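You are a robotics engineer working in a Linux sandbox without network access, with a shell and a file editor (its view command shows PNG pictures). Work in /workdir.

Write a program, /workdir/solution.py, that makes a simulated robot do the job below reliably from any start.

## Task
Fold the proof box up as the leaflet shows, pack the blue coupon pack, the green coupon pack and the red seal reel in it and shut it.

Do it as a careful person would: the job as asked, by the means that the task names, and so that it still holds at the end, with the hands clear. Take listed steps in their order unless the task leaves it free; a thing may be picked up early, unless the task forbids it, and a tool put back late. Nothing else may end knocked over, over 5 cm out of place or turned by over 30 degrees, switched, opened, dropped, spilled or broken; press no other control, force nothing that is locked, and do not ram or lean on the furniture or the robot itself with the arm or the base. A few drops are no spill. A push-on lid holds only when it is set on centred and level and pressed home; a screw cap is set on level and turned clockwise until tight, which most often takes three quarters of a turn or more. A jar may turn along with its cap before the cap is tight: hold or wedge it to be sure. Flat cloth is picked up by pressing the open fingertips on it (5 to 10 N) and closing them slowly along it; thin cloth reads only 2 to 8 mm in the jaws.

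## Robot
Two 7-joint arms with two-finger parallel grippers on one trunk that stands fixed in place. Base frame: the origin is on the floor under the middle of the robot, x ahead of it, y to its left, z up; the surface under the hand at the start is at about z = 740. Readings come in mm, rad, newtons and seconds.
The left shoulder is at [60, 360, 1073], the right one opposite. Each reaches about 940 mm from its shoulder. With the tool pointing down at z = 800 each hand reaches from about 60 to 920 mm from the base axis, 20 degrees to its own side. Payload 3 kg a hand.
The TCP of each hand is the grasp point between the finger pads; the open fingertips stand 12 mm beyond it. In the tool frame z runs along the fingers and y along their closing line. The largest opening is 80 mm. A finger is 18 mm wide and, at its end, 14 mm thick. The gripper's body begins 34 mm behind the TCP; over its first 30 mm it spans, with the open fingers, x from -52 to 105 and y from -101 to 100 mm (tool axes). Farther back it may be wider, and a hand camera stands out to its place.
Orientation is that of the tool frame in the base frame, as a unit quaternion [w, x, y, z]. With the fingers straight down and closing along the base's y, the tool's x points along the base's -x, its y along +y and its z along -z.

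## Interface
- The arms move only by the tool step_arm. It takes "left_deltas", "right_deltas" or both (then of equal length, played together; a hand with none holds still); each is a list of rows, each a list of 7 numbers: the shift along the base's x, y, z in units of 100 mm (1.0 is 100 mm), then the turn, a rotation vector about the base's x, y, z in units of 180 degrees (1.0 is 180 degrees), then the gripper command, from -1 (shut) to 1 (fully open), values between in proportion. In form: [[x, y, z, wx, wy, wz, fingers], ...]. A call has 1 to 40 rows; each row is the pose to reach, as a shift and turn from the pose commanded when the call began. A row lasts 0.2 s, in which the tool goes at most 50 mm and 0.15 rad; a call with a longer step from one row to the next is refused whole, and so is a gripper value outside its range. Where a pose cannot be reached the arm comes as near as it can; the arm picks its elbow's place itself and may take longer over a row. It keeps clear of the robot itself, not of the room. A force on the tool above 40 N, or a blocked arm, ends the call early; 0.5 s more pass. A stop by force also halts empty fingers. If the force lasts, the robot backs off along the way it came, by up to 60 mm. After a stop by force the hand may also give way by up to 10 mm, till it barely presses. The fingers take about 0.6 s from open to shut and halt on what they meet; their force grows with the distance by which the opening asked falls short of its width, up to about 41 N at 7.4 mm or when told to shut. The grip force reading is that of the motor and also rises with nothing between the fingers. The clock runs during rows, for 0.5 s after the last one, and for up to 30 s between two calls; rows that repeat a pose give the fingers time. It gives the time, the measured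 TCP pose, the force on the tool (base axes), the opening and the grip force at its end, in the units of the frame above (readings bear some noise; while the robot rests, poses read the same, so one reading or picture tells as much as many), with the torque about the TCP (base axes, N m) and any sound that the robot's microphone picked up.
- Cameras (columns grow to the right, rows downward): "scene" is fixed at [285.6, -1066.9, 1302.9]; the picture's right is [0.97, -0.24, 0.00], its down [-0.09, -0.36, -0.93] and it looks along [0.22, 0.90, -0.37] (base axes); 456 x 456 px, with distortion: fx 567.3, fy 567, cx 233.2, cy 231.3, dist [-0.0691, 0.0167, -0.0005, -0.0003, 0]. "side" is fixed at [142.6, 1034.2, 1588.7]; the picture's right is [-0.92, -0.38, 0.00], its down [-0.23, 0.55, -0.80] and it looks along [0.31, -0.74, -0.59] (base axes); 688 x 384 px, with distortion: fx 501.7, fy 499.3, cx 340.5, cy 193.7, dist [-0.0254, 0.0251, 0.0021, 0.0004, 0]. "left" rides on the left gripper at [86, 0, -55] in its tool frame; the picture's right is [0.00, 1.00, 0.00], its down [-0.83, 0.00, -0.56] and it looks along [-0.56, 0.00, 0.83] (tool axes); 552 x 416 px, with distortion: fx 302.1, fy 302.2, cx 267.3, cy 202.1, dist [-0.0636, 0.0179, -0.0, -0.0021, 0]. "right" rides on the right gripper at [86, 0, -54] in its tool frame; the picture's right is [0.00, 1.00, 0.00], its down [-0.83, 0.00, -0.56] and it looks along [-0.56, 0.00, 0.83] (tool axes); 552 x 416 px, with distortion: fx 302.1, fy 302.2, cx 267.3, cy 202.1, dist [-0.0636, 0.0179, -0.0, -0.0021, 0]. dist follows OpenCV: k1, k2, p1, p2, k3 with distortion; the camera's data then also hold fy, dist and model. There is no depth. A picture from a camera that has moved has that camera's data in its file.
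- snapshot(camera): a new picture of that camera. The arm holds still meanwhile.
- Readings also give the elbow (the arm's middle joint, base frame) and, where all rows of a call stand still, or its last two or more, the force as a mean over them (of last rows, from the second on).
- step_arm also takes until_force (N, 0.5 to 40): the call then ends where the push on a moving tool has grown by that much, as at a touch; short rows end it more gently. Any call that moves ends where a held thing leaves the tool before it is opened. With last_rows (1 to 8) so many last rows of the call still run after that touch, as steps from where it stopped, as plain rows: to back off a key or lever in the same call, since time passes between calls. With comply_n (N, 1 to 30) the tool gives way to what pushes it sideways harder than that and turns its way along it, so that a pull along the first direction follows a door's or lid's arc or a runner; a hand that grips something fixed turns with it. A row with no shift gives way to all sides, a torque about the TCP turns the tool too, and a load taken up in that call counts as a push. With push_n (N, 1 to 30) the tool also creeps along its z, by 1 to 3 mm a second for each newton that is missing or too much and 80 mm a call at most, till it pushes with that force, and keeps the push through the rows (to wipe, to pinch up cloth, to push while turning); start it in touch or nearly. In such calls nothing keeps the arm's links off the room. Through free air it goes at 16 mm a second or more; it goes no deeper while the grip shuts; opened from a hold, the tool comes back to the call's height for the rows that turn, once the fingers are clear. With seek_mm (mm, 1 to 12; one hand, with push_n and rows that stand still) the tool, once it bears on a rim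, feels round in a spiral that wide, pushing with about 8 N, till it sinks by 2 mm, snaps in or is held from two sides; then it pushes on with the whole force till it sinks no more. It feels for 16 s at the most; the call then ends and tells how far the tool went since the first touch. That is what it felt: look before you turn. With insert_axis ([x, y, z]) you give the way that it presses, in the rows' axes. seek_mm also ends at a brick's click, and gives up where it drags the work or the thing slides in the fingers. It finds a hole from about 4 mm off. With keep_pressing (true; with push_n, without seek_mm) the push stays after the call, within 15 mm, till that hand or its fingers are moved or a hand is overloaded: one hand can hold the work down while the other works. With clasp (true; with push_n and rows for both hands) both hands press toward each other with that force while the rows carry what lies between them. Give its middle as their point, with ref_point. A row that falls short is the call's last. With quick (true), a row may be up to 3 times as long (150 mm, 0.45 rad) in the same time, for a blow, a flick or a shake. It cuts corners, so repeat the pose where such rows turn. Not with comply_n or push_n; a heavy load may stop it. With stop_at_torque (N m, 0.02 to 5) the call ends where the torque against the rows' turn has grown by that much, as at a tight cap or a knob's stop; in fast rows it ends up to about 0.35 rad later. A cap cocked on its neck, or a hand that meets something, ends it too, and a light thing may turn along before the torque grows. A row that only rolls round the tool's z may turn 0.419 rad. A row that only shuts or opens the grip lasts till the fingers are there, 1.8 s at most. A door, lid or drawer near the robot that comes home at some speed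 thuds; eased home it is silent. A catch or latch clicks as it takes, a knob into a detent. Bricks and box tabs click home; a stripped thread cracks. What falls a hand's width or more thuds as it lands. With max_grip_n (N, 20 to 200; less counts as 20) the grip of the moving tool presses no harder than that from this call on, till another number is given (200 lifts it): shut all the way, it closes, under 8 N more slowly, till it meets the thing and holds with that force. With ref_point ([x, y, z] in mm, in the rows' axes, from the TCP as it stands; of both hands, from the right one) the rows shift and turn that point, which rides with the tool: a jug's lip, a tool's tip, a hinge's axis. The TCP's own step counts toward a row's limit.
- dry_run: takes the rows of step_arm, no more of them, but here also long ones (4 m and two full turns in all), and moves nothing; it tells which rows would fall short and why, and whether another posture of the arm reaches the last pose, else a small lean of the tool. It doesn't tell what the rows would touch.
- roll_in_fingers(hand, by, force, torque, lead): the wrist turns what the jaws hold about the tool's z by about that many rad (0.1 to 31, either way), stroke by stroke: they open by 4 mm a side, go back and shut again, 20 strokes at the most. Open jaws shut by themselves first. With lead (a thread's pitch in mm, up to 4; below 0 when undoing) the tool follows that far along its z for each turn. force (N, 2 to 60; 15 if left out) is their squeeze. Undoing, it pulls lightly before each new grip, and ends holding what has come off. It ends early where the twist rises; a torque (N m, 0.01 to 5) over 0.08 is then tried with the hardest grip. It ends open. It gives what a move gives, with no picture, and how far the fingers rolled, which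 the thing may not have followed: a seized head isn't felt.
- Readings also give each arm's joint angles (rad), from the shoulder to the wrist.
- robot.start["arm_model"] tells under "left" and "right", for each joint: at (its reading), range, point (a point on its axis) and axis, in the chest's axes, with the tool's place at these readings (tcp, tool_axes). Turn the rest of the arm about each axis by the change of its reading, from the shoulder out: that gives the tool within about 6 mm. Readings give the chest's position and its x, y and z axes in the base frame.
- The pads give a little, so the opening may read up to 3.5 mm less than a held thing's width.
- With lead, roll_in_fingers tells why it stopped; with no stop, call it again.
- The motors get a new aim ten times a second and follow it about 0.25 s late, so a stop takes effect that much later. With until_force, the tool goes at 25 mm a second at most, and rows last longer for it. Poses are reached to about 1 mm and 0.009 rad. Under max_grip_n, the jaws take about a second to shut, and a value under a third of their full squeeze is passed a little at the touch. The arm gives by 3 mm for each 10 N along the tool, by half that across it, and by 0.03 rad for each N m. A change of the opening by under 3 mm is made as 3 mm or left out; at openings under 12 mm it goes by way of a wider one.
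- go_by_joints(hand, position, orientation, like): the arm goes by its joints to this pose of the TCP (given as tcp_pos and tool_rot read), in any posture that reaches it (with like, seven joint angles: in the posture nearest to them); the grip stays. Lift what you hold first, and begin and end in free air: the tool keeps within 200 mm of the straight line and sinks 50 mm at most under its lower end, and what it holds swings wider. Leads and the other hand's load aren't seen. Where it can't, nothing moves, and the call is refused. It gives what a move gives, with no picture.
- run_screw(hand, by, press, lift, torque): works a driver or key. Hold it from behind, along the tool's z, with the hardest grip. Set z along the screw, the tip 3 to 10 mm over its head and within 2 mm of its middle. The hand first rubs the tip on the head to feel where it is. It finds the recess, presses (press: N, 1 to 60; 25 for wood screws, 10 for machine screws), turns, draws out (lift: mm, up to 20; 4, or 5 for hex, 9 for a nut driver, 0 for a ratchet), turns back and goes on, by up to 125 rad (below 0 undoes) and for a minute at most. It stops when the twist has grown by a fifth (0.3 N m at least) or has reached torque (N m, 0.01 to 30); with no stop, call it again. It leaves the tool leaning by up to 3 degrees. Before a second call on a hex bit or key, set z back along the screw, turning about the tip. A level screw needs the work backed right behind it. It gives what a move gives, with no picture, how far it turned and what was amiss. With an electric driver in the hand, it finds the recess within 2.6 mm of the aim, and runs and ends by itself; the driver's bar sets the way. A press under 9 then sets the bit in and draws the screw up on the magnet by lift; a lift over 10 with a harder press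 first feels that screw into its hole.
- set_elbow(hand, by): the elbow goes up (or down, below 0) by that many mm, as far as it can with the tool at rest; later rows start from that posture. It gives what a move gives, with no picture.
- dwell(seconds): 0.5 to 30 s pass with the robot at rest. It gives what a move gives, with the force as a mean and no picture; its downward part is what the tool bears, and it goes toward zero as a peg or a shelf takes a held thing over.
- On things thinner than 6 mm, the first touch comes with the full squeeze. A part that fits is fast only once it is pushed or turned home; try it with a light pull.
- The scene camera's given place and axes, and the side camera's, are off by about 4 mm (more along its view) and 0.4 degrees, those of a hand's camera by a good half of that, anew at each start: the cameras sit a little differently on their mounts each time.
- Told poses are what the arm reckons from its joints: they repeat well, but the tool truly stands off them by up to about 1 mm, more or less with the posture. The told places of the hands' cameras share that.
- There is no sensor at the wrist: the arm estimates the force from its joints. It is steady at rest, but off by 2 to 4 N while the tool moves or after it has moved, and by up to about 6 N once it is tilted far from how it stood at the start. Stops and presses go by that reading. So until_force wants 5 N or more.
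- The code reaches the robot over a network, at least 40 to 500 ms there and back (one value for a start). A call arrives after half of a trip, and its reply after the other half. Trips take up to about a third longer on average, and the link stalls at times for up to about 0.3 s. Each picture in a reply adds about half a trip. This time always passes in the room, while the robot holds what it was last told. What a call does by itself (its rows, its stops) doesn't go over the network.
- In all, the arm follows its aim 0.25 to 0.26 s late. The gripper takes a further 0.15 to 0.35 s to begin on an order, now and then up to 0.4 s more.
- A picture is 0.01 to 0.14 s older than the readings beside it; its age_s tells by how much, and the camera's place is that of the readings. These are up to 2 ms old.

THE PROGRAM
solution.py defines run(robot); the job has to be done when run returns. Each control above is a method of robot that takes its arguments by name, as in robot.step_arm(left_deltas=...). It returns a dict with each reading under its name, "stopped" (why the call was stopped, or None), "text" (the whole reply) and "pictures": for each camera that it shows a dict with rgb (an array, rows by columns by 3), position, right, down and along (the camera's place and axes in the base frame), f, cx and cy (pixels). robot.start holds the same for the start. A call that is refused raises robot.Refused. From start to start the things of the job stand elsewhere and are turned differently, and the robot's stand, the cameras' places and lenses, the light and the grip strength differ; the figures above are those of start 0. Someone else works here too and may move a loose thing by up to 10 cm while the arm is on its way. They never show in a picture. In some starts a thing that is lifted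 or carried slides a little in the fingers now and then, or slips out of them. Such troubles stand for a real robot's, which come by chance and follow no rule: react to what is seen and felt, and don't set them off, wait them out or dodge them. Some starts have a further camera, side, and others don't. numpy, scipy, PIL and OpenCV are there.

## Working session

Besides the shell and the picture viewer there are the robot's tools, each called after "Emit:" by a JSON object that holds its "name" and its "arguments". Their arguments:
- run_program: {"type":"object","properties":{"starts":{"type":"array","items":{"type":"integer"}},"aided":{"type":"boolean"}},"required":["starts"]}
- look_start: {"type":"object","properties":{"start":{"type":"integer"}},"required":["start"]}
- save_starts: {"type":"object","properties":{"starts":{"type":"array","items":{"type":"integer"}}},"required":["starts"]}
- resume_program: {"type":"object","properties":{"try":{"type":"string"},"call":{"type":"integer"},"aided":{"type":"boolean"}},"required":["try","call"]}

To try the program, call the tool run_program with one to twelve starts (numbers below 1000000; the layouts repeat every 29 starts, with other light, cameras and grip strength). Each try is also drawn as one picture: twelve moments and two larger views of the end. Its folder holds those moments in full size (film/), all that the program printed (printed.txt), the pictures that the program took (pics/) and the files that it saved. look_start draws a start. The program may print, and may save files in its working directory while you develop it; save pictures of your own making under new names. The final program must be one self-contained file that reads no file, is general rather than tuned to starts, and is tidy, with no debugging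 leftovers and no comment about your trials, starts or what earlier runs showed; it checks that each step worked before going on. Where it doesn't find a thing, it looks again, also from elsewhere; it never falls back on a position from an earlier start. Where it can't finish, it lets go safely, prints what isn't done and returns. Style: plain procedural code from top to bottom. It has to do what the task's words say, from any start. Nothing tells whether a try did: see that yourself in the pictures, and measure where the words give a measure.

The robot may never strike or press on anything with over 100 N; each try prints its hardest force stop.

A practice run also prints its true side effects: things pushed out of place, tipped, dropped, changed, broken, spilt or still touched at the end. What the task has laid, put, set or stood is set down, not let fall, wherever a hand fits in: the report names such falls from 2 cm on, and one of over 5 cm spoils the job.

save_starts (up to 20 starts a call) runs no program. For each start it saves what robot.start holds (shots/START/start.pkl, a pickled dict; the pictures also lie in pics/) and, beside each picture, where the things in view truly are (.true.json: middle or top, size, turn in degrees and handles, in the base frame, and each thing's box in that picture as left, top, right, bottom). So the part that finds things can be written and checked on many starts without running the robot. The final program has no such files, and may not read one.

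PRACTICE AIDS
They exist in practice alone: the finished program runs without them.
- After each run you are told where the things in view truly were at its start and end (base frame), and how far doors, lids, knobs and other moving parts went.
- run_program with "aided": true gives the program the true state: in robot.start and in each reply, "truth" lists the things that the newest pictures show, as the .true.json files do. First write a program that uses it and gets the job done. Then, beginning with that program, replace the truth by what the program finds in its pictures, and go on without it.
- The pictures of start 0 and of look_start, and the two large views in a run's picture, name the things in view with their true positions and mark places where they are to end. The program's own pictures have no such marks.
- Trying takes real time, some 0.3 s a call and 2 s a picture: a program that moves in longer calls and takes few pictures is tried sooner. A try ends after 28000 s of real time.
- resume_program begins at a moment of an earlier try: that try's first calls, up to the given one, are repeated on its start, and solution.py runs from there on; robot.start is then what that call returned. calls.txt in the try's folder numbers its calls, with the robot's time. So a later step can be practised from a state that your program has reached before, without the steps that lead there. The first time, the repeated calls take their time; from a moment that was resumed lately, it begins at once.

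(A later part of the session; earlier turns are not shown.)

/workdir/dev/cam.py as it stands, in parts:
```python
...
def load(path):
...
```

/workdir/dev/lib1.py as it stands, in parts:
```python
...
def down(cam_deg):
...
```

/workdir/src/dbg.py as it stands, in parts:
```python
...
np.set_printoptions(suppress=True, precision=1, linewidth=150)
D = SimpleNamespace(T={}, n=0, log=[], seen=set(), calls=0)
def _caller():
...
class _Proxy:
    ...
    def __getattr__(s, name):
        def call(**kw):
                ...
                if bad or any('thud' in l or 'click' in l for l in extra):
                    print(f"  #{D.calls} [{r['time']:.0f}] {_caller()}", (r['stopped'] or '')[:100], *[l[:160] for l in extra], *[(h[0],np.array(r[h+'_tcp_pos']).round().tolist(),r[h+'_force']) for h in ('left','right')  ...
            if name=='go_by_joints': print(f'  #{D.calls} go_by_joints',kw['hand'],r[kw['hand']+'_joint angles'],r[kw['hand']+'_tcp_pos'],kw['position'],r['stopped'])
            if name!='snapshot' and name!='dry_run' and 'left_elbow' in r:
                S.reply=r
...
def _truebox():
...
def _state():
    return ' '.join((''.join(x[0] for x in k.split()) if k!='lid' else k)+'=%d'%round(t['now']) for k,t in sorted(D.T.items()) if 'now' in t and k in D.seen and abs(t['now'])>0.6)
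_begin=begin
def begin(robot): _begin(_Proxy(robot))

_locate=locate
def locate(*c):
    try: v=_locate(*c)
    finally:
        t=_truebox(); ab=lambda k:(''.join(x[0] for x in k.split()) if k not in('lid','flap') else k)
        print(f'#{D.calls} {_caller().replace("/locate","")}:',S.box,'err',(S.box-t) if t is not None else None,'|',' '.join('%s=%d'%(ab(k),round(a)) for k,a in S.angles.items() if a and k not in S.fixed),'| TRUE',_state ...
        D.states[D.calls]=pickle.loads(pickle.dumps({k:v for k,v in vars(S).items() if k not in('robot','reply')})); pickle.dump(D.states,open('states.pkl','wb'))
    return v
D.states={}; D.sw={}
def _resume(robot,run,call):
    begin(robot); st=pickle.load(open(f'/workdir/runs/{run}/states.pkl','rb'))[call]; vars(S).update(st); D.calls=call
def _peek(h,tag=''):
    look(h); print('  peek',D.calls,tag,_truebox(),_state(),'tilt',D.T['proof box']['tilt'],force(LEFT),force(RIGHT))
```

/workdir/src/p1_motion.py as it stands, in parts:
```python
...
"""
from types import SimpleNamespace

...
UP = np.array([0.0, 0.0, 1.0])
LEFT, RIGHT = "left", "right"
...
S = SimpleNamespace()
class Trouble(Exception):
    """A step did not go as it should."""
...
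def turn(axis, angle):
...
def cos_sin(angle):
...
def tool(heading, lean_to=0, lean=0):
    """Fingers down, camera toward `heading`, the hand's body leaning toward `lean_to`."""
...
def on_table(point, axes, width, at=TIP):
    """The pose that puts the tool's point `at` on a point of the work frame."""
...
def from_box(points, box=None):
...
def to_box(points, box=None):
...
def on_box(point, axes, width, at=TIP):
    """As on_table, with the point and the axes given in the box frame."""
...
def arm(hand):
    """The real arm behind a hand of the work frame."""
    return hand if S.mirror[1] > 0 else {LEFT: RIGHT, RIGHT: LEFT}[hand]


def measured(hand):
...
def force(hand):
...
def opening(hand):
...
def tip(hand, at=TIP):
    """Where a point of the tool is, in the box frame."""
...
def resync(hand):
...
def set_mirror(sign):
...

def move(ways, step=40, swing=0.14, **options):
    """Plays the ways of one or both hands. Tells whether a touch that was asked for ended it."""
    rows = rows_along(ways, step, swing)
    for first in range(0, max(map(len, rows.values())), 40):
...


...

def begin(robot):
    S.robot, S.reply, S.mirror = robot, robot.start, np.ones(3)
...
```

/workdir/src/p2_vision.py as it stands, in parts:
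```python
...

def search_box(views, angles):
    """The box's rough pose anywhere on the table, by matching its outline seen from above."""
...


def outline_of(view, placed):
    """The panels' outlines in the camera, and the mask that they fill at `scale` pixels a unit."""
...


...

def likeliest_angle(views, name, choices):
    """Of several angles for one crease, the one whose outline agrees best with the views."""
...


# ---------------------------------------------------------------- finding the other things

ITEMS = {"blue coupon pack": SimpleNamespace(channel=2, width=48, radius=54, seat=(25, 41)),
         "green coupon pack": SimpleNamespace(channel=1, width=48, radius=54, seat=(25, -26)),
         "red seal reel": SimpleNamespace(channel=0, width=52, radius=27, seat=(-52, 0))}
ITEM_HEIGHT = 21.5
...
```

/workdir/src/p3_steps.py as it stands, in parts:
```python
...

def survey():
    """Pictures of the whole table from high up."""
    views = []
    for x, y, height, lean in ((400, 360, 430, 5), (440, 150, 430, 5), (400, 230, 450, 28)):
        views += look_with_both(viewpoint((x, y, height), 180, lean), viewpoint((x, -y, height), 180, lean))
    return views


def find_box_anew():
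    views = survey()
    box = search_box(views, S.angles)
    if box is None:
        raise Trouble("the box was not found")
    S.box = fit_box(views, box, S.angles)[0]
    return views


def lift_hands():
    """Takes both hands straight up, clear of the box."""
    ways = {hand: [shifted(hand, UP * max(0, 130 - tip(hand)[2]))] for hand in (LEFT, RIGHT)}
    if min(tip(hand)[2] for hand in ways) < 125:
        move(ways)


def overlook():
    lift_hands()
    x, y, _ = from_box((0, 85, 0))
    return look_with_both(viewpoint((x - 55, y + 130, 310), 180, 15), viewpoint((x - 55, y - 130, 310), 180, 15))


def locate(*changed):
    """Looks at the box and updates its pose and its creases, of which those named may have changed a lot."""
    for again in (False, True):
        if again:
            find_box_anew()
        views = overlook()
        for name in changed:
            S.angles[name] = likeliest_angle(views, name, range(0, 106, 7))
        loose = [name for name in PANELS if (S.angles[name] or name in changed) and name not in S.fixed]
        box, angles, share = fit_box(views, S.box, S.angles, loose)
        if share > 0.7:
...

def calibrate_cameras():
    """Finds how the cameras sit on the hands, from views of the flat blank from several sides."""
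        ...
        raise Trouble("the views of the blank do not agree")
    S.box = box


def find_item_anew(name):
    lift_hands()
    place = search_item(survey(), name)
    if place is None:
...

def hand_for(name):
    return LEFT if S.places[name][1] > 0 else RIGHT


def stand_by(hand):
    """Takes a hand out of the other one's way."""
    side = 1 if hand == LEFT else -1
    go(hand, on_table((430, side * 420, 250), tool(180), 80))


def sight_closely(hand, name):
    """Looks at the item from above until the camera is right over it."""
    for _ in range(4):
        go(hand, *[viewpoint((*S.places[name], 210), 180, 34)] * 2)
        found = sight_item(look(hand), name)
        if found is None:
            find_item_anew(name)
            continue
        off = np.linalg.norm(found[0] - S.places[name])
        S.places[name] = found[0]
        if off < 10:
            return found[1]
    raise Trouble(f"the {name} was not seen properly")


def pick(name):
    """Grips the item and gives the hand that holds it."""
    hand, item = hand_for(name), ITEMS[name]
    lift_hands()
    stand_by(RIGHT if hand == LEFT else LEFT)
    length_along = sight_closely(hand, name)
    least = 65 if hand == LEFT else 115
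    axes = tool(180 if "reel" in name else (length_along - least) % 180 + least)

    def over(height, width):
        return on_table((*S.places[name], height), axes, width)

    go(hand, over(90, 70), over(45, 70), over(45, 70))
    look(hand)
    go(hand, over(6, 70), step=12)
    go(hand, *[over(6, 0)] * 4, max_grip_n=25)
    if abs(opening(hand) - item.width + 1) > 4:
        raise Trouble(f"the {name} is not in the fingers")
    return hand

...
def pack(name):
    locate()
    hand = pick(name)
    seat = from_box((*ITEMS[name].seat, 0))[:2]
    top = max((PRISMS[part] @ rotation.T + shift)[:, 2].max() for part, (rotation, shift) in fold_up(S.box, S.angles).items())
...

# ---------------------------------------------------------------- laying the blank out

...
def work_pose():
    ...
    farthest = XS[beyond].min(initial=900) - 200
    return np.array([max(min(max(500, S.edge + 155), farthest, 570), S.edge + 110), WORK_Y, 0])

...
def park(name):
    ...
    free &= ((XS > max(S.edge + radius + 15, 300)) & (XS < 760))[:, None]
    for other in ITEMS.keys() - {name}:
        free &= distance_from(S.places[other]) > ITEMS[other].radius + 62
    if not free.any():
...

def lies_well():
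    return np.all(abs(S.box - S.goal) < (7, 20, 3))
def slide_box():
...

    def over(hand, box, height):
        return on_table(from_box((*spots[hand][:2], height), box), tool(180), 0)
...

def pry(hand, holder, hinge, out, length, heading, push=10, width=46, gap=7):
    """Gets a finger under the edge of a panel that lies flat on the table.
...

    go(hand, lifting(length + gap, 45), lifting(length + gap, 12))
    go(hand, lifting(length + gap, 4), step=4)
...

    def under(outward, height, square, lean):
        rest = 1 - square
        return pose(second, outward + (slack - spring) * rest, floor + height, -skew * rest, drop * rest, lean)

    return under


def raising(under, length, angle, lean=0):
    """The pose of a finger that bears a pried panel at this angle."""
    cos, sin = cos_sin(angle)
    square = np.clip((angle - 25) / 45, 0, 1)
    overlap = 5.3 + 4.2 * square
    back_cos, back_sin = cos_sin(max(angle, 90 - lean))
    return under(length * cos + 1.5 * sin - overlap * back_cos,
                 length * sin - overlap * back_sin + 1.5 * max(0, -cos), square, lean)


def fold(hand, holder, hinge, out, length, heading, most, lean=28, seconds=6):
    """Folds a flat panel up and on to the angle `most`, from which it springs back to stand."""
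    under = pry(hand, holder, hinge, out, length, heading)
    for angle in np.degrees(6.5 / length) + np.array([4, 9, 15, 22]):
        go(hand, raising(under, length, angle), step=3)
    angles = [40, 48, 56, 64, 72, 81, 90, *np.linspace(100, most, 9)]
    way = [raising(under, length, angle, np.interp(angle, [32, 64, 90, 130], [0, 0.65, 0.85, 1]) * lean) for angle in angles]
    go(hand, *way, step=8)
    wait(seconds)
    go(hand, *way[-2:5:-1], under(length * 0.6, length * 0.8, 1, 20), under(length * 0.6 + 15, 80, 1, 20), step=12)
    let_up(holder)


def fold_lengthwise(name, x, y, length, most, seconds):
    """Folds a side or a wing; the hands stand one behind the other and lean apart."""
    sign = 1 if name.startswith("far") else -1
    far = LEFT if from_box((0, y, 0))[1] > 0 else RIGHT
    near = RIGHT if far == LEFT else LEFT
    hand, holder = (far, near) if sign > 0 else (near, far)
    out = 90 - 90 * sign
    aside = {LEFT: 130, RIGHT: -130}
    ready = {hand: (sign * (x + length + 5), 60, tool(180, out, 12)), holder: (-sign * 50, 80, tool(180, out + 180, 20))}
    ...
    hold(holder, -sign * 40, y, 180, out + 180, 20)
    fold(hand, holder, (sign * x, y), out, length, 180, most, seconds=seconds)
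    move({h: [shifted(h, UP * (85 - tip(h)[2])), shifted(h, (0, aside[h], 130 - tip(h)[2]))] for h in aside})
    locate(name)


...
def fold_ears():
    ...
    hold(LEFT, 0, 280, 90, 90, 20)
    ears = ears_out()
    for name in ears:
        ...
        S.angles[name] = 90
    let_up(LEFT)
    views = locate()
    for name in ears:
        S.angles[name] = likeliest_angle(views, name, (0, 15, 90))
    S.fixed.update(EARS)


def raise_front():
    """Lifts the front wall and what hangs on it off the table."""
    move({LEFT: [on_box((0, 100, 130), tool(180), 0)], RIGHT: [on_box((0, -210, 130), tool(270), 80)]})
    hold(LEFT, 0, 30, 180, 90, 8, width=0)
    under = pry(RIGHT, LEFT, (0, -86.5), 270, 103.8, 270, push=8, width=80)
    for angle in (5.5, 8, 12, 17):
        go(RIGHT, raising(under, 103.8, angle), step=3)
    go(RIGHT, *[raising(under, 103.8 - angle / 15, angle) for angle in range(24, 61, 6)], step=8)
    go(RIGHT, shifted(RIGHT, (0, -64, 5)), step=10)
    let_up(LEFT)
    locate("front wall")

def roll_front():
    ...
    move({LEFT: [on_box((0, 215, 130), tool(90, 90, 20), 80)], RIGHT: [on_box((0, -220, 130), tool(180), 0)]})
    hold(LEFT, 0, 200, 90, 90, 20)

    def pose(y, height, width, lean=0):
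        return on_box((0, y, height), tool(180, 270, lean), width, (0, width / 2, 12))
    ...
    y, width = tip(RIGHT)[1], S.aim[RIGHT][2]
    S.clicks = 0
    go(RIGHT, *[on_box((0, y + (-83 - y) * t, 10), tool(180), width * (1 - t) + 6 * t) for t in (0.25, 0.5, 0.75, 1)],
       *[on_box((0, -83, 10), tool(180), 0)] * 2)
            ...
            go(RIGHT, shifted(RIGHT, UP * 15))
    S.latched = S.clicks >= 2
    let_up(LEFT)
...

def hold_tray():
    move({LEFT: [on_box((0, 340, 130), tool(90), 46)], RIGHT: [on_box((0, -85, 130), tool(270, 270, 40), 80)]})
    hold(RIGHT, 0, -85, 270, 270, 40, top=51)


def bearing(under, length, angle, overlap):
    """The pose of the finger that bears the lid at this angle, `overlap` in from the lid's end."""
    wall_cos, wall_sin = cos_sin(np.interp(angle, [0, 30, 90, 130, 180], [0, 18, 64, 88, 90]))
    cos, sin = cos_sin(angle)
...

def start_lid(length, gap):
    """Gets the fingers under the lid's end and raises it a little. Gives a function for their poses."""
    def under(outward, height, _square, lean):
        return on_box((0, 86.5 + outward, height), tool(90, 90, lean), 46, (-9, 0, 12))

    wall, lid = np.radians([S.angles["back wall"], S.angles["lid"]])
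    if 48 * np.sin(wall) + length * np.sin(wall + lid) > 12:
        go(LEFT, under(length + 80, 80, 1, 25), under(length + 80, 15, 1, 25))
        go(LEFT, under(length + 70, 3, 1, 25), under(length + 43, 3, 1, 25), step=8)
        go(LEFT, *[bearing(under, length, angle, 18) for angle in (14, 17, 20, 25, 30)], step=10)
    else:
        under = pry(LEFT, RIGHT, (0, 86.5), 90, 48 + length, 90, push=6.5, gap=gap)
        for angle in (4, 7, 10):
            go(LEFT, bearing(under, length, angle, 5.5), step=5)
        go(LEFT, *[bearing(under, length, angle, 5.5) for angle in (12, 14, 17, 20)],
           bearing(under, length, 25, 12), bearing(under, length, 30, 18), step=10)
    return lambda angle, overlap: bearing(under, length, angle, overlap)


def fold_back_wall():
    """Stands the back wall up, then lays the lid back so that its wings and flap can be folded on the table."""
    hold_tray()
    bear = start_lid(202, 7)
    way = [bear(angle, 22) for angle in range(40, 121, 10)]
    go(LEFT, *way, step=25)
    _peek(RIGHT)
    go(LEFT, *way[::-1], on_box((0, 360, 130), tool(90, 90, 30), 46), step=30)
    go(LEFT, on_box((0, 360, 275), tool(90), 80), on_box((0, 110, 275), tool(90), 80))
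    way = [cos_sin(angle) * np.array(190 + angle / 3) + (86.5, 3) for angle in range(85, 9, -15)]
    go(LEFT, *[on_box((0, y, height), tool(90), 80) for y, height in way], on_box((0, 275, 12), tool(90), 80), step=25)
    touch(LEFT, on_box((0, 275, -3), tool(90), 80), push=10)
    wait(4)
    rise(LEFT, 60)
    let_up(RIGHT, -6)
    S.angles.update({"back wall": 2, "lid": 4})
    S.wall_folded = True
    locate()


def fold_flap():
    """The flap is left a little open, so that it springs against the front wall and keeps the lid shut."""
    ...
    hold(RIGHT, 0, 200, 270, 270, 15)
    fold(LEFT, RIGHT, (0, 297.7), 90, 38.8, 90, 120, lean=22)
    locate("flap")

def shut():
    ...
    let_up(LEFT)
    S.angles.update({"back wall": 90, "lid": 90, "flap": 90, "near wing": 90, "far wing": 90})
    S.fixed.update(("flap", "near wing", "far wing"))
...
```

```bash
cd /workdir && python3 dev/lay.py
```

```text
0 [574, 46] -25 - b[-239, 256, 82] g[-7, 377, -20] r[89, -290] []
1 [389, 32] 3 l[368, 4, -12] b[-44, 440, 43] g[259, 284, 6] r[164, -367] []
2 [470, -186] -17 - b[-150, 429, -86] g[-158, 578, -20] r[192, -225] []
3 [687, -70] 11 - b[1, 556, -84] g[184, 413, 57] r[-144, -229] []
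4 [588, -153] 26 - b[128, 364, -48] g[407, 263, -69] r[-207, -347] []
5 [540, -49] -14 - b[-152, 345, -40] g[-21, 422, 79] r[127, -279] []
6 [540, 8] 28 - b[128, 353, 45] g[324, 149, 87] r[-48, -356] []
7 [498, -153] 30 l[335, -144, -24] b[199, 422, -63] g[393, 257, 87] r[-102, -264] []
8 [451, -193] -6 - b[149, 386, -5] g[4, 515, 54] r[-104, -238] []
9 [449, -12] -20 - b[191, 442, 32] g[-67, 368, 12] r[161, -204] []
10 [547, 122] -171 - b[48, -289, 67] g[-97, -259, -29] r[83, 426] []
11 [628, -116] 0 - b[-134, 430, -9] g[-4, 538, -74] r[-102, -243] []
12 [548, -133] 24 - b[177, 426, -14] g[398, 252, 16] r[-145, -358] []
13 [529, 58] -32 l[349, 67, 29] b[-205, 280, 72] g[-42, 429, 72] r[166, -220] []
14 [497, -33] -29 - b[-223, 368, -31] g[-85, 461, 58] r[98, -244] []
15 [541, -58] 2 - b[-19, 388, -39] g[203, 349, 70] r[-80, -260] []
16 [607, -224] -13 l[239, 188, 8] b[-30, 488, 67] g[-229, 444, 75] r[-152, -228] []
17 [546, -36] 39 - b[212, 369, 81] g[435, 291, 9] r[-112, -224] []
18 [629, -157] -7 - b[-17, 488, -89] g[87, 463, 59] r[158, -187] []
19 [505, -220] -15 l[273, 261, 12] b[-175, 421, 56] g[-24, 467, -74] r[202, -248] []
20 [483, -173] 23 - b[229, 373, 32] g[90, 397, 53] r[-189, -169] []
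21 [426, -175] -9 - b[-93, 424, 85] g[111, 483, -46] r[163, -220] []
22 [510, -61] 1 l[284, -118, -8] b[-73, 397, -51] g[218, 337, -21] r[-54, -358] []
23 [379, -131] -10 l[252, 314, 17] b[-122, 453, 58] g[-155, 590, 76] r[146, -190] []
24 [457, -14] 3 - b[6, 477, 35] g[152, 463, 72] r[-1, -280] []
25 [434, -100] -10 l[316, 170, 17] b[-159, 508, 0] g[84, 472, 11] r[174, -279] []
26 [654, -23] 2 - b[7, 413, 61] g[115, 387, -59] r[-68, -321] []
27 [614, -26] 50 - b[347, 132, -6] g[315, 388, -58] r[-262, -199] []
28 [550, -106] 20 l[232, -169, -7] b[36, 394, 10] g[76, 494, -29] r[-159, -234] []
```

```bash
cd /workdir && python3 - <<'E'
import json,glob,numpy as np
for s in range(29):
    T={}
    for f in glob.glob(f'shots/{s}/**/*.true.json',recursive=True):
        d=json.load(open(f)); d=d if isinstance(d,list) else d.get('things',d)
        for t in d: T[t['name']]=t
    o=[]
    for n in ('blue coupon pack','green coupon pack','red seal reel'):
        if n in T:
            c=T[n]['centre']; o.append(f"{n[0]}({c[0]:.0f},{c[1]:.0f}) d={np.hypot(c[0]-60,abs(c[1])-360):.0f}")
    print(s,*o,[k for k in T if 'proof' not in k and 'coupon pack' not in k and 'reel' not in k] if s%7==0 else '')
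E
```

```text
0 b(466,379) d=406 g(727,391) d=668 r(532,-254) d=484 []
1 b(322,469) d=284 g(633,329) d=574 r(572,-326) d=513 
2 b(452,268) d=403 g(488,413) d=431 r(588,-457) d=537 
3 b(582,476) d=535 g(789,371) d=729 r(589,-322) d=530 
4 b(544,230) d=501 g(838,262) d=784 r(554,-556) d=531 
5 b(476,323) d=418 g(622,365) d=562 r(596,-350) d=536 
6 b(487,380) d=427 g(756,292) d=699 r(665,-329) d=606 
7 b(459,312) d=402 g(710,266) d=657 r(542,-433) d=487 ['leaflet']
8 b(640,175) d=609 g(509,319) d=451 r(323,-419) d=270 
9 b(780,338) d=720 g(512,357) d=452 r(530,-259) d=481 
10 b(454,400) d=396 g(602,393) d=543 r(532,-312) d=474 
11 b(494,314) d=436 g(624,422) d=567 r(526,-359) d=466 
12 b(536,328) d=477 g(809,259) d=756 r(561,-519) d=526 
13 b(503,404) d=445 g(721,444) d=666 r(553,-217) d=513 
14 b(480,397) d=422 g(646,411) d=588 r(464,-294) d=409 []
15 b(508,329) d=449 g(732,298) d=675 r(470,-321) d=412 
16 b(688,258) d=636 g(484,260) d=436 r(408,-412) d=352 
17 b(479,384) d=420 g(701,464) d=649 r(600,-280) d=546 
18 b(672,329) d=613 g(772,292) d=715 r(763,-362) d=703 
19 b(445,232) d=406 g(603,237) d=557 r(636,-512) d=596 
20 b(548,260) d=498 g(411,228) d=375 r(375,-402) d=318 
21 b(400,258) d=355 g(611,285) d=556 r(553,-418) d=496 []
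22 b(430,335) d=371 g(722,280) d=667 r(462,-420) d=406 
23 b(337,336) d=278 g(329,477) d=293 r(490,-344) d=430 
24 b(438,463) d=392 g(585,456) d=534 r(471,-294) d=416 
25 b(366,428) d=313 g(599,350) d=539 r(557,-405) d=499 
26 b(647,390) d=588 g(755,368) d=695 r(597,-346) d=537 
27 b(736,325) d=677 g(519,465) d=471 r(598,-354) d=538 
28 b(449,277) d=398 g(453,384) d=394 r(481,-380) d=421 ['leaflet']
```

```bash
cd /workdir && python3 - <<'E'
import re
def sub(s,a,b,n=1):
    assert s.count(a)>=1,a
    return s.replace(a,b) if n==0 else s.replace(a,b,n)
def between(s,a,b,new):
    i=s.index(a); j=s.index(b,i) if b else len(s)
    return s[:i]+new+s[j:]
# ---------------- p1
p='src/p1_motion.py'; s=open(p).read()
s=sub(s,'''def move(ways, step=40, swing=0.14, **options):
    """Plays the ways of one or both hands. Tells whether a touch that was asked for ended it."""
''','''def heading_of(hand, axes):
    """Where the camera points, counted so that the wrist can turn from any one value to another."""
    least = -61 if hand == LEFT else 61
    return (np.degrees(np.arctan2(axes[1, 0], axes[0, 0])) - least) % 360 + least


def move(ways, step=40, swing=0.14, **options):
    """Plays the ways of one or both hands. Tells whether a touch that was asked for ended it."""
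    for hand, way in ways.items():
        now, then = heading_of(hand, S.aim[hand][1]), heading_of(hand, way[0][1])
        if abs(then - now) > 150:
            go(hand, (S.aim[hand][0], tool((now + then) / 2), S.aim[hand][2]))
''')
s=between(s,'def begin(robot)',None,'''def from_shoulder(hand, place):
    return np.asarray(place)[..., :2] - (60, 360 if hand == LEFT else -360)


def other(hand):
    return RIGHT if hand == LEFT else LEFT
''')
s=sub(s,'''    return hand if S.mirror[1] > 0 else {LEFT: RIGHT, RIGHT: LEFT}[hand]''','''    return hand if S.mirror[1] > 0 else other(hand)''')
open(p,'w').write(s)
# ---------------- p2
p='src/p2_vision.py'; s=open(p).read()
s=between(s,'def search_box','def outline_of','''def search_box(views, angles, near=None):
    """The box's rough pose, near a given one or anywhere before the robot, by matching its outline from above."""
    cell, half = 5.0, 75
    xs, ys = np.arange(100, 1000, cell), np.arange(-800, 800, cell)
    points = grid(xs, ys, CARD)
    card = from_above(views, points, lambda view: view.card)
    card = np.pad(np.float32(np.nan_to_num(2 * card - 1)), half)
    middle, spread = ((550, 0, 0), (300, 380, 180)) if near is None else (near, (160, 160, 45))
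    allowed = np.uint8(np.all(abs(points[..., :2] - middle[:2]) < spread[:2], axis=-1))
    best = (-np.inf, None)
    for yaw in middle[2] + np.arange(-spread[2], spread[2], 3):
        shape = np.zeros((2 * half + 1,) * 2, np.float32)
        for name, (rotation, shift) in fold_up((0, 0, yaw), angles).items():
            corners = (PRISMS[name] @ rotation.T + shift)[:, [1, 0]] / cell + half
            cv2.fillConvexPoly(shape, cv2.convexHull(np.int32(corners * 16)), 1, shift=4)
        rim = cv2.dilate(shape, np.ones((9, 9), np.uint8)) - shape
        pattern = shape / shape.sum() - rim / rim.sum()
        _, score, _, (j, i) = cv2.minMaxLoc(cv2.matchTemplate(card, pattern, cv2.TM_CCORR), allowed)
        best = max(best, (score, np.array([xs[i], ys[j], yaw], float)), key=lambda found: found[0])
    return best[1] if best[0] > 0.8 else None


''')
s=between(s,'def likeliest_angle','# ---------------------------------------------------------------- finding the other','''def likeliest(views, choices):
    """Of several settings for some creases, the one whose outline agrees best with the views."""
    across = np.stack(np.meshgrid(np.arange(-1, 1, 0.008), np.arange(-0.7, 0.7, 0.008)), -1)
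    scores = np.array([-0.2 * sum(abs(S.angles[name] - angle) for name, angle in choice.items()) for choice in choices])
    for view in views:
        at = through_lens(view, across)
        evidence = (2 * sample(view.card, at) - 1) * sample(view.clear, at)
        for i, choice in enumerate(choices):
            covered = outline_of(view, fold_up(S.box, {**S.angles, **choice}))[1]
            scores[i] += (evidence * covered(across)).sum()
    return choices[scores.argmax()]


''')
s=sub(s,'seat=(25, 41)','seat=(27, 41)'); s=sub(s,'seat=(25, -26)','seat=(27, -26)'); s=sub(s,'seat=(-52, 0)','seat=(-53, 0)')
open(p,'w').write(s)
# ---------------- p3
p='src/p3_steps.py'; s=open(p).read()
s=between(s,'def survey():','def calibrate_cameras','''def survey():
    """Pictures of the whole table from high up, each time from slightly different places."""
    lift_hands(240)
    ahead, aside = ((0, 0), (40, 50), (-30, 25))[S.surveys % 3]
    S.surveys += 1
    views = []
    for x, y, height, lean in ((400, 360, 430, 5), (440, 150, 430, 5), (400, 230, 450, 28)):
        views += look_with_both(*[viewpoint((x + ahead, side * (y + aside), height), 180, lean) for side in (1, -1)])
    return views


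def find_box_anew(near=None):
    views = survey()
    box = search_box(views, S.angles, near)
    if box is None and near is not None:
        box = search_box(views, S.angles)
    if box is None:
        raise Trouble("the box was not found")
    S.box = fit_box(views, box, S.angles)[0]
    return views


def lift_hands(height=130):
    """Takes both hands straight up, clear of the box."""
    if min(tip(hand)[2] for hand in (LEFT, RIGHT)) < height - 10:
        move({hand: [shifted(hand, UP * max(0, height - tip(hand)[2]))] for hand in (LEFT, RIGHT)})


def overlook():
    lift_hands()
    x, y = np.clip(from_box((-55, 85, 0))[:2], (340, -180), (530, 180))
    return look_with_both(viewpoint((x, y + 130, 310), 180, 15), viewpoint((x, y - 130, 310), 180, 15))


def may_change(*names, angles=range(0, 106, 7)):
    """Notes the creases that the next look at the box has to measure afresh."""
    S.unsure = [[{name: angle} for angle in angles] for name in names]


def locate():
    """Looks at the box and updates its pose and its creases."""
    for again in (False, True):
        if again:
            find_box_anew(S.box)
        views = overlook()
        changed = {name for choices in S.unsure for name in choices[0]}
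        for choices in S.unsure:
            S.angles.update(likeliest(views, choices))
        loose = [name for name in PANELS if (S.angles[name] or name in changed) and name not in S.fixed]
        box, angles, share = fit_box(views, S.box, S.angles, loose)
        if share > 0.7:
            S.box, S.angles, S.unsure = box, angles, []
            return views
    raise Trouble("the box does not look as it should")


''')
s=sub(s,'''    S.box = box


def find_item_anew(name):
    lift_hands()
''','''    S.box, S.calibrated = box, True
    locate()


def find_item_anew(name):
''')
s=between(s,'def hand_for(name)','# ---------------------------------------------------------------- laying','''def stand_by(hand):
    """Takes a hand out of the other one's way."""
    go(hand, on_table((430, 440 if hand == LEFT else -440, 250), tool(180), 80))


def sight_closely(hand, name):
    """Looks at the item from above until the camera is right over it. Gives the direction of its length."""
    for _ in range(3):
        heading = 0 if np.linalg.norm(from_shoulder(hand, S.places[name])) > 540 else 180
        go(hand, *[viewpoint((*S.places[name], 210), heading, 34)] * 2)
        found = sight_item(look(hand), name)
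        if found is None:
            break
        off = np.linalg.norm(found[0] - S.places[name])
        S.places[name] = found[0]
        if off < 12:
            return found[1]
    S.lost.add(name)
    raise Trouble(f"the {name} is not where it was")


def pick(name):
    """Grips the item and gives the hand that holds it."""
    if name in S.lost:
        find_item_anew(name)
        S.lost.remove(name)
    hand, item = LEFT if S.places[name][1] > 0 else RIGHT, ITEMS[name]
    lift_hands()
    stand_by(other(hand))
    length_along = sight_closely(hand, name)
    least = 65 if hand == LEFT else 115
    heading = 180 if "reel" in name else (length_along - least) % 180 + least
    x, y = from_shoulder(hand, S.places[name])
    axes = tool(heading, np.degrees(np.arctan2(-y, -x)), np.clip((np.hypot(x, y) - 770) / 3.5, 0, 25))
    on_card = np.all(abs(to_box((*S.places[name], 0))[:2] - (0, 105)) < (100, 200))
    width, low = item.width + (9 if on_card else 22), 6 + CARD * on_card + 30 * abs(axes[2, 1])

    def over(height, width):
        return on_table((*S.places[name], height), axes, width)

    go(hand, over(110, 80), over(low + 55, 80), over(low + 55, 80))
    found = sight_item(look(hand), name)
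    if found is None or np.linalg.norm(found[0] - S.places[name]) > 20:
        raise Trouble(f"the {name} has moved")
    go(hand, over(low + 40, width), over(low + 30, width), over(low + 22, width))
    if touch(hand, over(low, width), push=12, step=5):
        raise Trouble(f"the fingers did not get round the {name}")
    go(hand, *[over(low, 0)] * 4, max_grip_n=30)
    if abs(opening(hand) - item.width + 1) > 4:
        raise Trouble(f"the {name} is not in the fingers")
    S.held = (hand, name, axes)
    return hand


def set_down(place, axes, floor, carry):
    """Carries the held item with its underside `carry` above the table and sets it down."""
    hand, name, _ = S.held
    go(hand, shifted(hand, UP * (carry + 6 - tip(hand)[2])), step=25)
    go(hand, *[on_table((*place, carry + 6), axes, 0)] * 2, step=30)
    if opening(hand) < ITEMS[name].width - 6:
        raise Trouble(f"the {name} slipped out")
    go(hand, on_table((*place, min(carry + 6, floor + 58)), axes, 0), step=15)
    touch(hand, on_table((*place, floor + 2), axes, 0), step=4)
    S.places[name], S.held = np.array(place), None
    grip(hand, ITEMS[name].width + 7, max_grip_n=200)
    go(hand, shifted(hand, UP * 110), step=25)


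def box_height():
    return max((PRISMS[name] @ rotation.T + shift)[:, 2].max() for name, (rotation, shift) in fold_up(S.box, S.angles).items())


def pack(name):
    """Sets an item on its seat in the tray and notes how far off it has come to lie."""
    S.off_seat.pop(name, None)
    locate()
    hand = pick(name)
    over_lid = to_box((*S.places[name], 0))[1] > 90
    set_down(from_box((*ITEMS[name].seat, 0))[:2], tool(180 + S.box[2]), CARD, box_height() + 18 if over_lid else 68)
    length_along = sight_closely(hand, name)
    askew = 0 if "reel" in name else abs((length_along - S.box[2] + 90) % 180 - 90)
    S.off_seat[name] = max(*abs(to_box((*S.places[name], 0))[:2] - ITEMS[name].seat) / (1, 1.5), askew / 1.5)
    locate()


''')
s=sub(s,"max(500, S.edge + 155), farthest, 570), S.edge + 110)","max(500, S.edge + 160), farthest, 570), S.edge + 110, 400)")
s=sub(s,'''    for other in ITEMS.keys() - {name}:
        free &= distance_from(S.places[other]) > ITEMS[other].radius + 62''','''    for neighbour in ITEMS.keys() - {name}:
        free &= distance_from(S.places[neighbour]) > ITEMS[neighbour].radius + 62''')
s=sub(s,'''    hand = pick(name)
    set_down(hand, name, (XS[i], YS[j]), S.aim[hand][1], 0, 28)''','''    hand = pick(name)
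    set_down((XS[i], YS[j]), tool(heading_of(hand, S.aim[hand][1])), 0, 30)''')
s=between(s,'def lies_well','    def over(hand, box, height)','''def lies_well(slack=1.0):
    return np.all(abs(S.box - S.goal) < np.array([7, 15, 3]) * slack)


def slide_box():
    """Slides the box to its place with a fingertip of each hand pressed lightly on it."""
    spots = np.array([(x, y, CARD) for y in range(-150, 291, 20) for x in (0, -50, 50)], float)
    if box_height() > 15:
        spots = spots[(spots[:, 0] == 0) & (spots[:, 1] > 25)]
    spots = spots[from_box(spots)[:, 0] > max(S.edge + 30, 300)]
    rights, lefts = (spots[np.linalg.norm(from_shoulder(hand, from_box(spots)), axis=1) < 760] for hand in (RIGHT, LEFT))
    pairs = [(abs(b[1] - a[1] - 360) + abs(a[1] + b[1] - 140) / 4 + abs(a[0]) + abs(b[0]), tuple(a), tuple(b))
             for a in rights for b in lefts if from_box(b)[1] - from_box(a)[1] > 130 and b[1] - a[1] > 255]
    if not pairs:
        raise Trouble("the box is out of reach")
    spots = dict(zip((RIGHT, LEFT), min(pairs)[1:]))

''')
s=sub(s,'def pry(hand, holder, hinge, out, length, heading, push=10, width=46, gap=7):','def pry(hand, holder, hinge, out, length, heading, raised=0, push=10, width=46, gap=7):')
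s=between(s,'    go(hand, lifting(length + gap, 45), lifting','def raising','''    def under(outward, height, square, lean):
        rest = 1 - square
        return pose(second, outward + (slack - spring) * rest, floor + height, -skew * rest, drop * rest, lean)

    go(hand, lifting(length + gap, 45), lifting(length + gap, 12))
    go(hand, lifting(length + gap, 4), step=4)
    on_the_table = touch(hand, lifting(length + gap, -5))
    floor = tip(hand, first)[2] + 0.4
    if not on_the_table and raised < 12:
        go(hand, lifting(length + gap, 14), lifting(length - 18, 14), lifting(length - 18, 7), step=8)
        touch(hand, lifting(length - 18, -1))
        floor = tip(hand, first)[2] + 0.4 - CARD
        go(hand, lifting(length - 18, 12), lifting(length + gap, 12), lifting(length + gap, 4), step=8)
    go(hand, lifting(length + gap - 1, floor))
    idle = force(hand)
    press(holder)
    if raised >= 12:
        floor, slack = max(floor, 0), spring - 4
        return under
    radius = length - 3
    for tries_left in (3, 2, 1, 0):
        go(hand, lifting(radius, floor), step=2)
        missing = push - (force(hand) - idle) @ turn(UP, S.box[2]) @ normal
        if missing < 1.5 or not tries_left:
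            break
        radius -= min(3.5, missing / 1.8)
    if missing > push - 2:
        raise Trouble("the panel's edge was not felt")
    slack = radius + spring - length
    for height in (2, 4.5, lift):
        radius = slack + np.sqrt((length - spring) ** 2 - (0.85 * height) ** 2)
        go(hand, lifting(radius, floor + height, height - 1.2), step=2)
    go(hand, pose(first, radius, floor + lift, skew / 2, drop), pose(first, radius, floor + lift, 0, drop))
    go(hand, pose(second, radius, floor + 1.2, -skew / 2, drop), pose(second, radius, floor + 1.2, -skew, drop))
    return under


''')
s=between(s,'def fold(hand, holder','def fold_lengthwise','''def fold(name, hand, holder, hinge, length, heading, most, lean=28, seconds=6):
    """Folds a panel up and on to the angle `most`, from which it springs back to stand."""
    may_change(name)
    raised = S.angles[name]
    under = pry(hand, holder, hinge, PANELS[name][2], length, heading, raised)
    for angle in np.degrees(6.5 / length) + np.array([4, 9, 15, 22]):
        if angle > raised - 10:
            go(hand, raising(under, length, angle), step=3)
    angles = [40, 48, 56, 64, 72, 81, 90, *np.linspace(100, most, 9)]
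    way = [raising(under, length, angle, np.interp(angle, [32, 64, 90, 130], [0, 0.65, 0.85, 1]) * lean) for angle in angles]
    go(hand, *[pose for angle, pose in zip(angles, way) if angle > raised - 10], step=8)
    wait(seconds)
    go(hand, *way[-2:5:-1], under(length * 0.6, length * 0.8, 1, 20), under(length * 0.6 + 15, 80, 1, 20), step=12)
    let_up(holder)


''')
s=sub(s,'''    near = RIGHT if far == LEFT else LEFT
    hand, holder = (far, near) if sign > 0 else (near, far)''','''    hand, holder = (far, other(far)) if sign > 0 else (other(far), far)''')
s=sub(s,"    fold(hand, holder, (sign * x, y), out, length, 180, most, seconds=seconds)","    fold(name, hand, holder, (sign * x, y), length, 180, most, seconds=seconds)")
s=sub(s,"    locate(name)\n","    locate()\n")
s=between(s,'    ears = ears_out()','def raise_front','''    may_change(*ears_out(), angles=(0, 15, 40, 90))
    S.fixed.update(EARS)
    for name in ears_out():
        turn_ear_in(*EARS[name])
        S.angles[name] = 90
    let_up(LEFT)
    locate()


''')
s=sub(s,'''    under = pry(RIGHT, LEFT, (0, -86.5), 270, 103.8''','''    may_change("front wall")
    under = pry(RIGHT, LEFT, (0, -86.5), 270, 103.8''')
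s=sub(s,'''    let_up(LEFT)
    locate("front wall")''','''    let_up(LEFT)
    locate()''')
s=sub(s,'''    hold(LEFT, 0, 200, 90, 90, 20)
''','''    hold(LEFT, 0, 200, 90, 90, 20)
    may_change(*FRONT)
''')
s=sub(s,'def raise_front():','FRONT = ("front wall", "wall top", "inner wall")\n\n\ndef raise_front():')
s=sub(s,"    S.clicks = 0\n","")
s=between(s,'    S.latched = S.clicks >= 2','def hold_tray','''    let_up(LEFT)
    S.angles.update(dict.fromkeys(FRONT, 90))
    if latched():
        S.fixed.update(FRONT)
        may_change()
    locate()


def latched():
    """Each of the inner wall's two tabs clicks as it takes."""
    return S.clicks >= 2


LID_STATES = [{"back wall": wall, "lid": lid} for wall, lid in
              ((2, 4), (12, 6), (25, 12), (40, 25), (10, 45), (50, 45), (65, 55), (85, 35), (85, 60), (90, 75), (90, 90))]


''')
s=between(s,'def hold_tray','def bearing','''def hold_tray():
    height = max(130, box_height() + 30)
    move({LEFT: [on_box((0, 340, height), tool(90), 46)], RIGHT: [on_box((0, -115, height), tool(270, 270, 40), 80)]})
    hold(RIGHT, 0, -85, 270, 270, 40, top=51)
    S.unsure = [LID_STATES]


''')
s=between(s,'def start_lid','def fold_flap','''def start_lid(length, gap):
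    """Gets the fingers under the lid's end and raises it a little. Gives a function for their poses."""
    def under(outward, height, _square, lean):
        return on_box((0, 86.5 + outward, height), tool(90, 90, lean), 46, (-9, 0, 12))

    wall, lid = np.radians([S.angles["back wall"], S.angles["lid"]])
    if 48 * np.sin(wall) + length * np.sin(wall + lid) > 12 or wall + lid > 1:
        go(LEFT, under(length + 80, 80, 1, 25), under(length + 80, 15, 1, 25))
        go(LEFT, under(length + 70, 3, 1, 25), under(length + 43, 3, 1, 25), step=8)
        go(LEFT, *[bearing(under, length, angle, 18) for angle in (14, 17, 20, 25, 30)], step=10)
    else:
        under = pry(LEFT, RIGHT, (0, 86.5), 90, 48 + length, 90, push=6.5, gap=gap)
        for angle in (4, 7, 10):
            go(LEFT, bearing(under, length, angle, 5.5), step=5)
        go(LEFT, *[bearing(under, length, angle, 5.5) for angle in (12, 14, 17, 20)],
           bearing(under, length, 25, 12), bearing(under, length, 30, 18), step=10)
    return lambda angle, overlap: bearing(under, length, angle, overlap)


def lid_lies_back():
    return abs(S.angles["back wall"]) + abs(S.angles["lid"]) < 20


def lay_lid_back():
    """Presses the lid down on the table again, so that its wings and flap can be folded there."""
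    go(LEFT, on_box((0, 360, 275), tool(90), 80), on_box((0, 110, 275), tool(90), 80))
    way = [cos_sin(angle) * np.array(190 + angle / 3) + (86.5, 3) for angle in range(85, 9, -15)]
    go(LEFT, *[on_box((0, y, height), tool(90), 80) for y, height in way], on_box((0, 275, 12), tool(90), 80), step=25)
    touch(LEFT, on_box((0, 275, -3), tool(90), 80), push=10)
    wait(4)
    rise(LEFT, 60)
    let_up(RIGHT, -6)
    S.angles.update(LID_STATES[0])
    locate()


def fold_back_wall():
    """Stands the back wall up by swinging the lid."""
    hold_tray()
    if not S.wall_folded:
        bear = start_lid(202, 7)
        way = [bear(angle, 22) for angle in range(40, 121, 10)]
        go(LEFT, *way, step=25)
        S.wall_folded = likeliest([look(RIGHT)], LID_STATES)["back wall"] > 45
        go(LEFT, *way[::-1], on_box((0, 360, 130), tool(90, 90, 30), 46), step=30)
    lay_lid_back()


''')
s=sub(s,'''    fold(LEFT, RIGHT, (0, 297.7), 90, 38.8, 90, 120, lean=22)
    locate("flap")''','''    fold("flap", LEFT, RIGHT, (0, 297.7), 38.8, 90, 120, lean=22)
    locate()''')
s=between(s,'''    S.angles.update({"back wall": 90, "lid": 90, "flap": 90''',None,'''    S.angles.update(LID_STATES[-1], flap=90)
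    S.fixed.update(("flap", "near wing", "far wing"))
    locate()


def is_shut():
    return S.angles["back wall"] + S.angles["lid"] > 173
''')
s=sub(s,"    _peek(RIGHT)\n","",0)
open(p,'w').write(s)
E
cat > src/p4_run.py <<'E'


# ---------------------------------------------------------------- the job

def let_go():
    """After a trouble: puts back what a hand still holds, and draws the fingers out and up."""
    for hand in (LEFT, RIGHT):
        resync(hand)
    if S.held:
        hand, name, axes = S.held
        S.lost.add(name)
        if opening(hand) > ITEMS[name].width - 6:
            with suppress(Trouble):
                set_down(S.places[name], axes, 0, max(tip(hand)[2], 30))
        if S.held and opening(hand) > ITEMS[name].width - 6:
            with suppress(Trouble):
                touch(hand, shifted(hand, UP * (4 - tip(hand)[2])), step=4)
        S.held = None
    for hand in (LEFT, RIGHT):
        with suppress(Trouble):
            grip(hand, min(80, opening(hand) + 10), max_grip_n=200)
            if tip(hand)[2] < 200:
                position, axes, width = S.aim[hand]
                go(hand, (position - 45 * axes[:, 2], axes, width), step=10)
        resync(hand)
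    with suppress(Trouble):
        lift_hands(240)


def persist(done, step, *arguments, tries=4, squarely=True):
    """Repeats a step until it is seen to be done; tells whether it is."""
    for _ in range(tries):
        try:
            if S.troubled:
                locate()
                S.troubled = False
            if done():
                return True
            if squarely and not lies_well(1.5):
                for _ in range(3):
                    if not lies_well():
                        slide_box()
            step(*arguments)
        except Trouble as trouble:
            print(f"{' '.join((step.__name__, *arguments)).replace('_', ' ')}: {trouble}")
            let_go()
            S.troubled = True
    with suppress(Trouble):
        if S.troubled:
            locate()
            S.troubled = False
    return not S.troubled and done()


def begin(robot):
    S.robot, S.reply, S.mirror = robot, robot.start, np.ones(3)
    S.aim = {hand: (*measured(hand), min(80, opening(hand))) for hand in (LEFT, RIGHT)}
    S.mount, S.grey = {LEFT: np.zeros(6), RIGHT: np.zeros(6)}, {}
    S.box, S.angles, S.fixed, S.unsure = np.zeros(3), dict.fromkeys(PANELS, 0.0), set(), []
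    S.places, S.lost, S.off_seat, S.held = {}, set(), {}, None
    S.clicks, S.surveys = 0, 0
    S.troubled = S.calibrated = S.wall_folded = False


def take_stock():
    """Finds the blank, the items, the table's edge and what else stands about."""
    views = find_box_anew()
    if abs(S.box[2]) > 90:
        set_mirror(-S.mirror[1])
        views = find_box_anew()
    S.box = fit_box(views, S.box, S.angles, calibrate=True)[0]
    S.places = {name: search_item(views, name) for name in ITEMS}
    for name in ITEMS:
        if S.places[name] is None:
            find_item_anew(name)
    S.edge = table_edge(views)
    S.clutter = clutter(views)
    S.goal = work_pose()
    locate()


def do_the_job():
    """Gives what could not be done, or None."""
    for tries_left in (2, 1, 0):
        try:
            take_stock()
            break
        except Trouble as trouble:
            if not tries_left:
                return f"{trouble}; nothing is folded or packed"
    for name in ITEMS:
        persist(lambda: not in_the_way(name), park, name, squarely=False)
    persist(lies_well, slide_box, tries=5, squarely=False)
    persist(lambda: S.calibrated, calibrate_cameras, tries=2)

    for name in ("near side", "far side"):
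        if not persist(lambda: S.angles[name] > 80, fold_side, name):
            return f"the {name} is not up; the box is not folded, packed or shut"
    if not persist(lambda: not ears_out(), fold_ears):
        return "the ears are not in; the box is not folded, packed or shut"
    if not persist(lambda: S.angles["front wall"] > 9, raise_front):
        return "the front wall is not up; the box is not folded, packed or shut"
    if not persist(latched, roll_front, tries=3) and S.angles["front wall"] < 84:
        return "the front wall is not latched; the box is not folded, packed or shut"
    persist(lambda: S.wall_folded and lid_lies_back(), fold_back_wall, tries=3)
    for name in ("near wing", "far wing"):
        if not persist(lambda: S.angles[name] > 82, fold_wing, name):
            return f"the lid's {name} is not folded; the box is not packed or shut"
    if not persist(lambda: S.angles["flap"] > 55, fold_flap, squarely=False):
        return "the lid's flap is not folded; the box is not packed or shut"

    for name in ITEMS:
        persist(lambda: S.off_seat.get(name, np.inf) < 5, pack, name, squarely=False)
        if S.off_seat.get(name, np.inf) > 20:
            return f"the {name} is not in the box; the box is not shut"
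    if not persist(is_shut, shut, tries=3, squarely=False):
        return "the lid is not shut"
    return None if latched() else "the front wall's tabs were not heard to latch"


def run(robot):
    begin(robot)
    left_undone = do_the_job()
    with suppress(Trouble):
        lift_hands(200)
    print(f"Not done: {left_undone}." if left_undone else "The box is folded, packed and shut.")
E
sed -i 's/^from types import SimpleNamespace/from contextlib import suppress\nfrom types import SimpleNamespace/' src/p1_motion.py
cat > build.sh <<'E'
#!/bin/sh
cd /workdir
if [ "$1" = final ]; then cat src/p1_motion.py src/p2_vision.py src/p3_steps.py src/p4_run.py > solution.py
else cat src/p1_motion.py src/p2_vision.py src/p3_steps.py src/p4_run.py src/dbg.py src/$1.py > solution.py; fi
python3 -m py_compile solution.py; python3 -m pyflakes solution.py 2>/dev/null | grep -v 'redefinition\|multiple' | head
E
python3 -c "import pyflakes" ; sed -n '/^def shut/,$p' src/p3_steps.py
```

```text
def shut():
    hold_tray()
    bear = start_lid(164, 28)

    def swing(*angles, **options):
        go(LEFT, *[bear(angle, np.interp(angle, [60, 135], [18, 105])) for angle in angles], **options)

    def before_flap(y, height):
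        return on_box((0, y, height), tool(270, 270, 40), 80, (-9, 0, 12))

    swing(*range(40, 131, 10), step=25)
    let_up(RIGHT, -6)
    go(RIGHT, before_flap(-125, 72))
    swing(140, 150, 158, 164, step=6)
    go(RIGHT, before_flap(-100, 68), before_flap(-74, 68), step=4)
    swing(173, step=2)
    go(RIGHT, before_flap(-125, 72))
    swing(180, step=2, until_force=20)
    touch(LEFT, shifted(LEFT, -UP * 12), push=20)
    wait(10)
    let_up(LEFT)
    S.angles.update(LID_STATES[-1], flap=90)
    S.fixed.update(("flap", "near wing", "far wing"))
    locate()


def is_shut():
    return S.angles["back wall"] + S.angles["lid"] > 173Traceback (most recent call last):
  File "<string>", line 1, in <module>
    import pyflakes
ModuleNotFoundError: No module named 'pyflakes'
```

```bash
cd /workdir && python3 - <<'E'
p='src/dbg.py'; s=open(p).read()
a=s.index('_begin=begin')
s=s[:a]+'''_begin=begin
def begin(robot):
    P=_Proxy(robot)
    if 'left_tcp_pos' not in P.start: P.start.update({k:v for k,v in robot.dwell(seconds=0.5).items() if k!='pictures'}); D.calls+=1
    _begin(P)
_locate=locate
def locate():
    try: v=_locate()
    finally:
        t=_truebox(); ab=lambda k:(''.join(x[0] for x in k.split()) if k not in('lid','flap') else k)
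        tr={k:x for k,x in (y.split('=') for y in _state().split())}; new=' '.join(f'{k}={x}' for k,x in tr.items() if abs(int(x)-int(D.tr.get(k,0)))>1); D.tr.update(tr)
        print(f'#{D.calls} {_caller().replace("/locate","").replace("do_the_job/","").replace("persist/","")}:',S.box,'err',(S.box-t) if t is not None else '','|',' '.join('%s=%d'%(ab(k),round(a)) for k,a in S.angles.items() if a and k not in S.fixed),'| TRUE',new)
        D.states[D.calls]=pickle.loads(pickle.dumps({k:v for k,v in vars(S).items() if k not in('robot','reply')})); pickle.dump(D.states,open('states.pkl','wb'))
    return v
D.states={}; D.sw={}; D.tr={}
_sight_closely=sight_closely
def sight_closely(hand,name):
    r=_sight_closely(hand,name); t=D.T.get(name)
    print(f'  #{D.calls} sight {name[:4]}',S.places[name],round(r),'err',(S.places[name]-np.array(t['centre'][:2])*S.mirror[:2],round(t['centre'][2]),round((r-t['turn']*S.mirror[1]+90)%180-90) if 'turn' in t else '') if t else '')
    return r
_let_go=let_go
def let_go():
    e=sys.exc_info()[1]
    print('  TROUBLE',D.calls,[(f.name,f.lineno) for f in traceback.extract_tb(e.__traceback__)][1:] if e else ''); S.robot.r.snapshot(camera='scene'); D.calls+=1
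    D.troubles+=1
    if D.troubles>D.max_troubles: raise SystemExit
    _let_go()
D.troubles=0; D.max_troubles=3
_take_stock=take_stock
def take_stock():
    _take_stock(); print('stock: goal',S.goal,'edge',S.edge,{k[:4]:v.round().tolist() for k,v in S.places.items()})
def _resume(robot,run,call,**more):
    global take_stock,in_the_way
    D.calls=call; begin(robot); st=pickle.load(open(f'/workdir/runs/{run}/states.pkl','rb'))[call]; vars(S).update(st); vars(S).update(more)
    take_stock=lambda:None
    if S.calibrated: in_the_way=lambda n:False
def _peek(h,tag=''):
    look(h); print('  peek',D.calls,tag,_truebox(),_state(),'tilt',D.T.get('proof box',{}).get('tilt'),force(LEFT),force(RIGHT))
def _job():
    try: print('RESULT',do_the_job()); lift_hands(200)
    except SystemExit: print('ABORTED')
'''
s=s.replace("if name!='snapshot' and name!='dry_run' and 'left_elbow' in r:","if D.elbows and name!='snapshot' and name!='dry_run' and 'left_elbow' in r:").replace("calls=0)","calls=0, elbows=False)")
s=s.replace("r[kw['hand']+'_joint angles'],r[kw['hand']+'_tcp_pos'],kw['position'],r['stopped'])","r['stopped'] or '')")
open(p,'w').write(s)
E
cat > src/t3.py <<'E'
def run(robot):
    _resume(robot,'063_start22',346,calibrated=True,clicks=2,off_seat={'blue coupon pack':1}); _job()
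E
cat > src/t2.py <<'E'
def run(robot):
    begin(robot); _job()
E
python3 - <<'E'
import pickle
st=pickle.load(open('/workdir/runs/063_start22/states.pkl','rb'))[346]; print({k:v for k,v in st.items() if k not in('clutter','aim')})
import json,glob
print(json.load(open(glob.glob('/workdir/shots/0/**/*.true.json',recursive=True)[0]))[:2])
E
./build.sh t3
```

```text
{'mirror': array([1., 1., 1.]), 'box': array([ 508.42428412, -111.46188382,    0.58788221]), 'clicks': 0, 'mount': {'left': array([ 0.9,  1.2,  6. , -0.1,  0.1, -0.1]), 'right': array([ 0.2, -1.8,  2.8,  0.1, -0.1, -0.1])}, 'grey': {'left': array([1.0100503, 1.       , 1.       ], dtype=float32), 'right': array([0.9801987, 1.       , 1.0100503], dtype=float32)}, 'angles': {'bottom': 0.0, 'front wall': 90.0, 'wall top': 90.0, 'inner wall': 90.0, 'back wall': np.float64(6.780573487421547), 'lid': np.float64(1.138456024507039), 'flap': np.float64(68.5521570983445), 'near side': np.float64(91.67479166025296), 'near front ear': 90.0, 'near back ear': 90.0, 'near wing': np.float64(97.47809501517206), 'near tab': 0.0, 'far side': np.float64(88.73175629866061), 'far front ear': 90.0, 'far back ear': 90.0, 'far wing': np.float64(91.31264063609535), 'far tab': 0.0}, 'fixed': {'inner wall', 'far back ear', 'near back ear', 'wall top', 'near front ear', 'front wall', 'far front ear'}, 'latched': True, 'places': {'blue coupon pack': array([532.36831779, -70.21873406]), 'green coupon pack': array([720.8, 274.6]), 'red seal reel': array([ 464.8, -418.1])}, 'wall_folded': True}
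Traceback (most recent call last):
  File "<stdin>", line 4, in <module>
KeyError: slice(None, 2, None)
```

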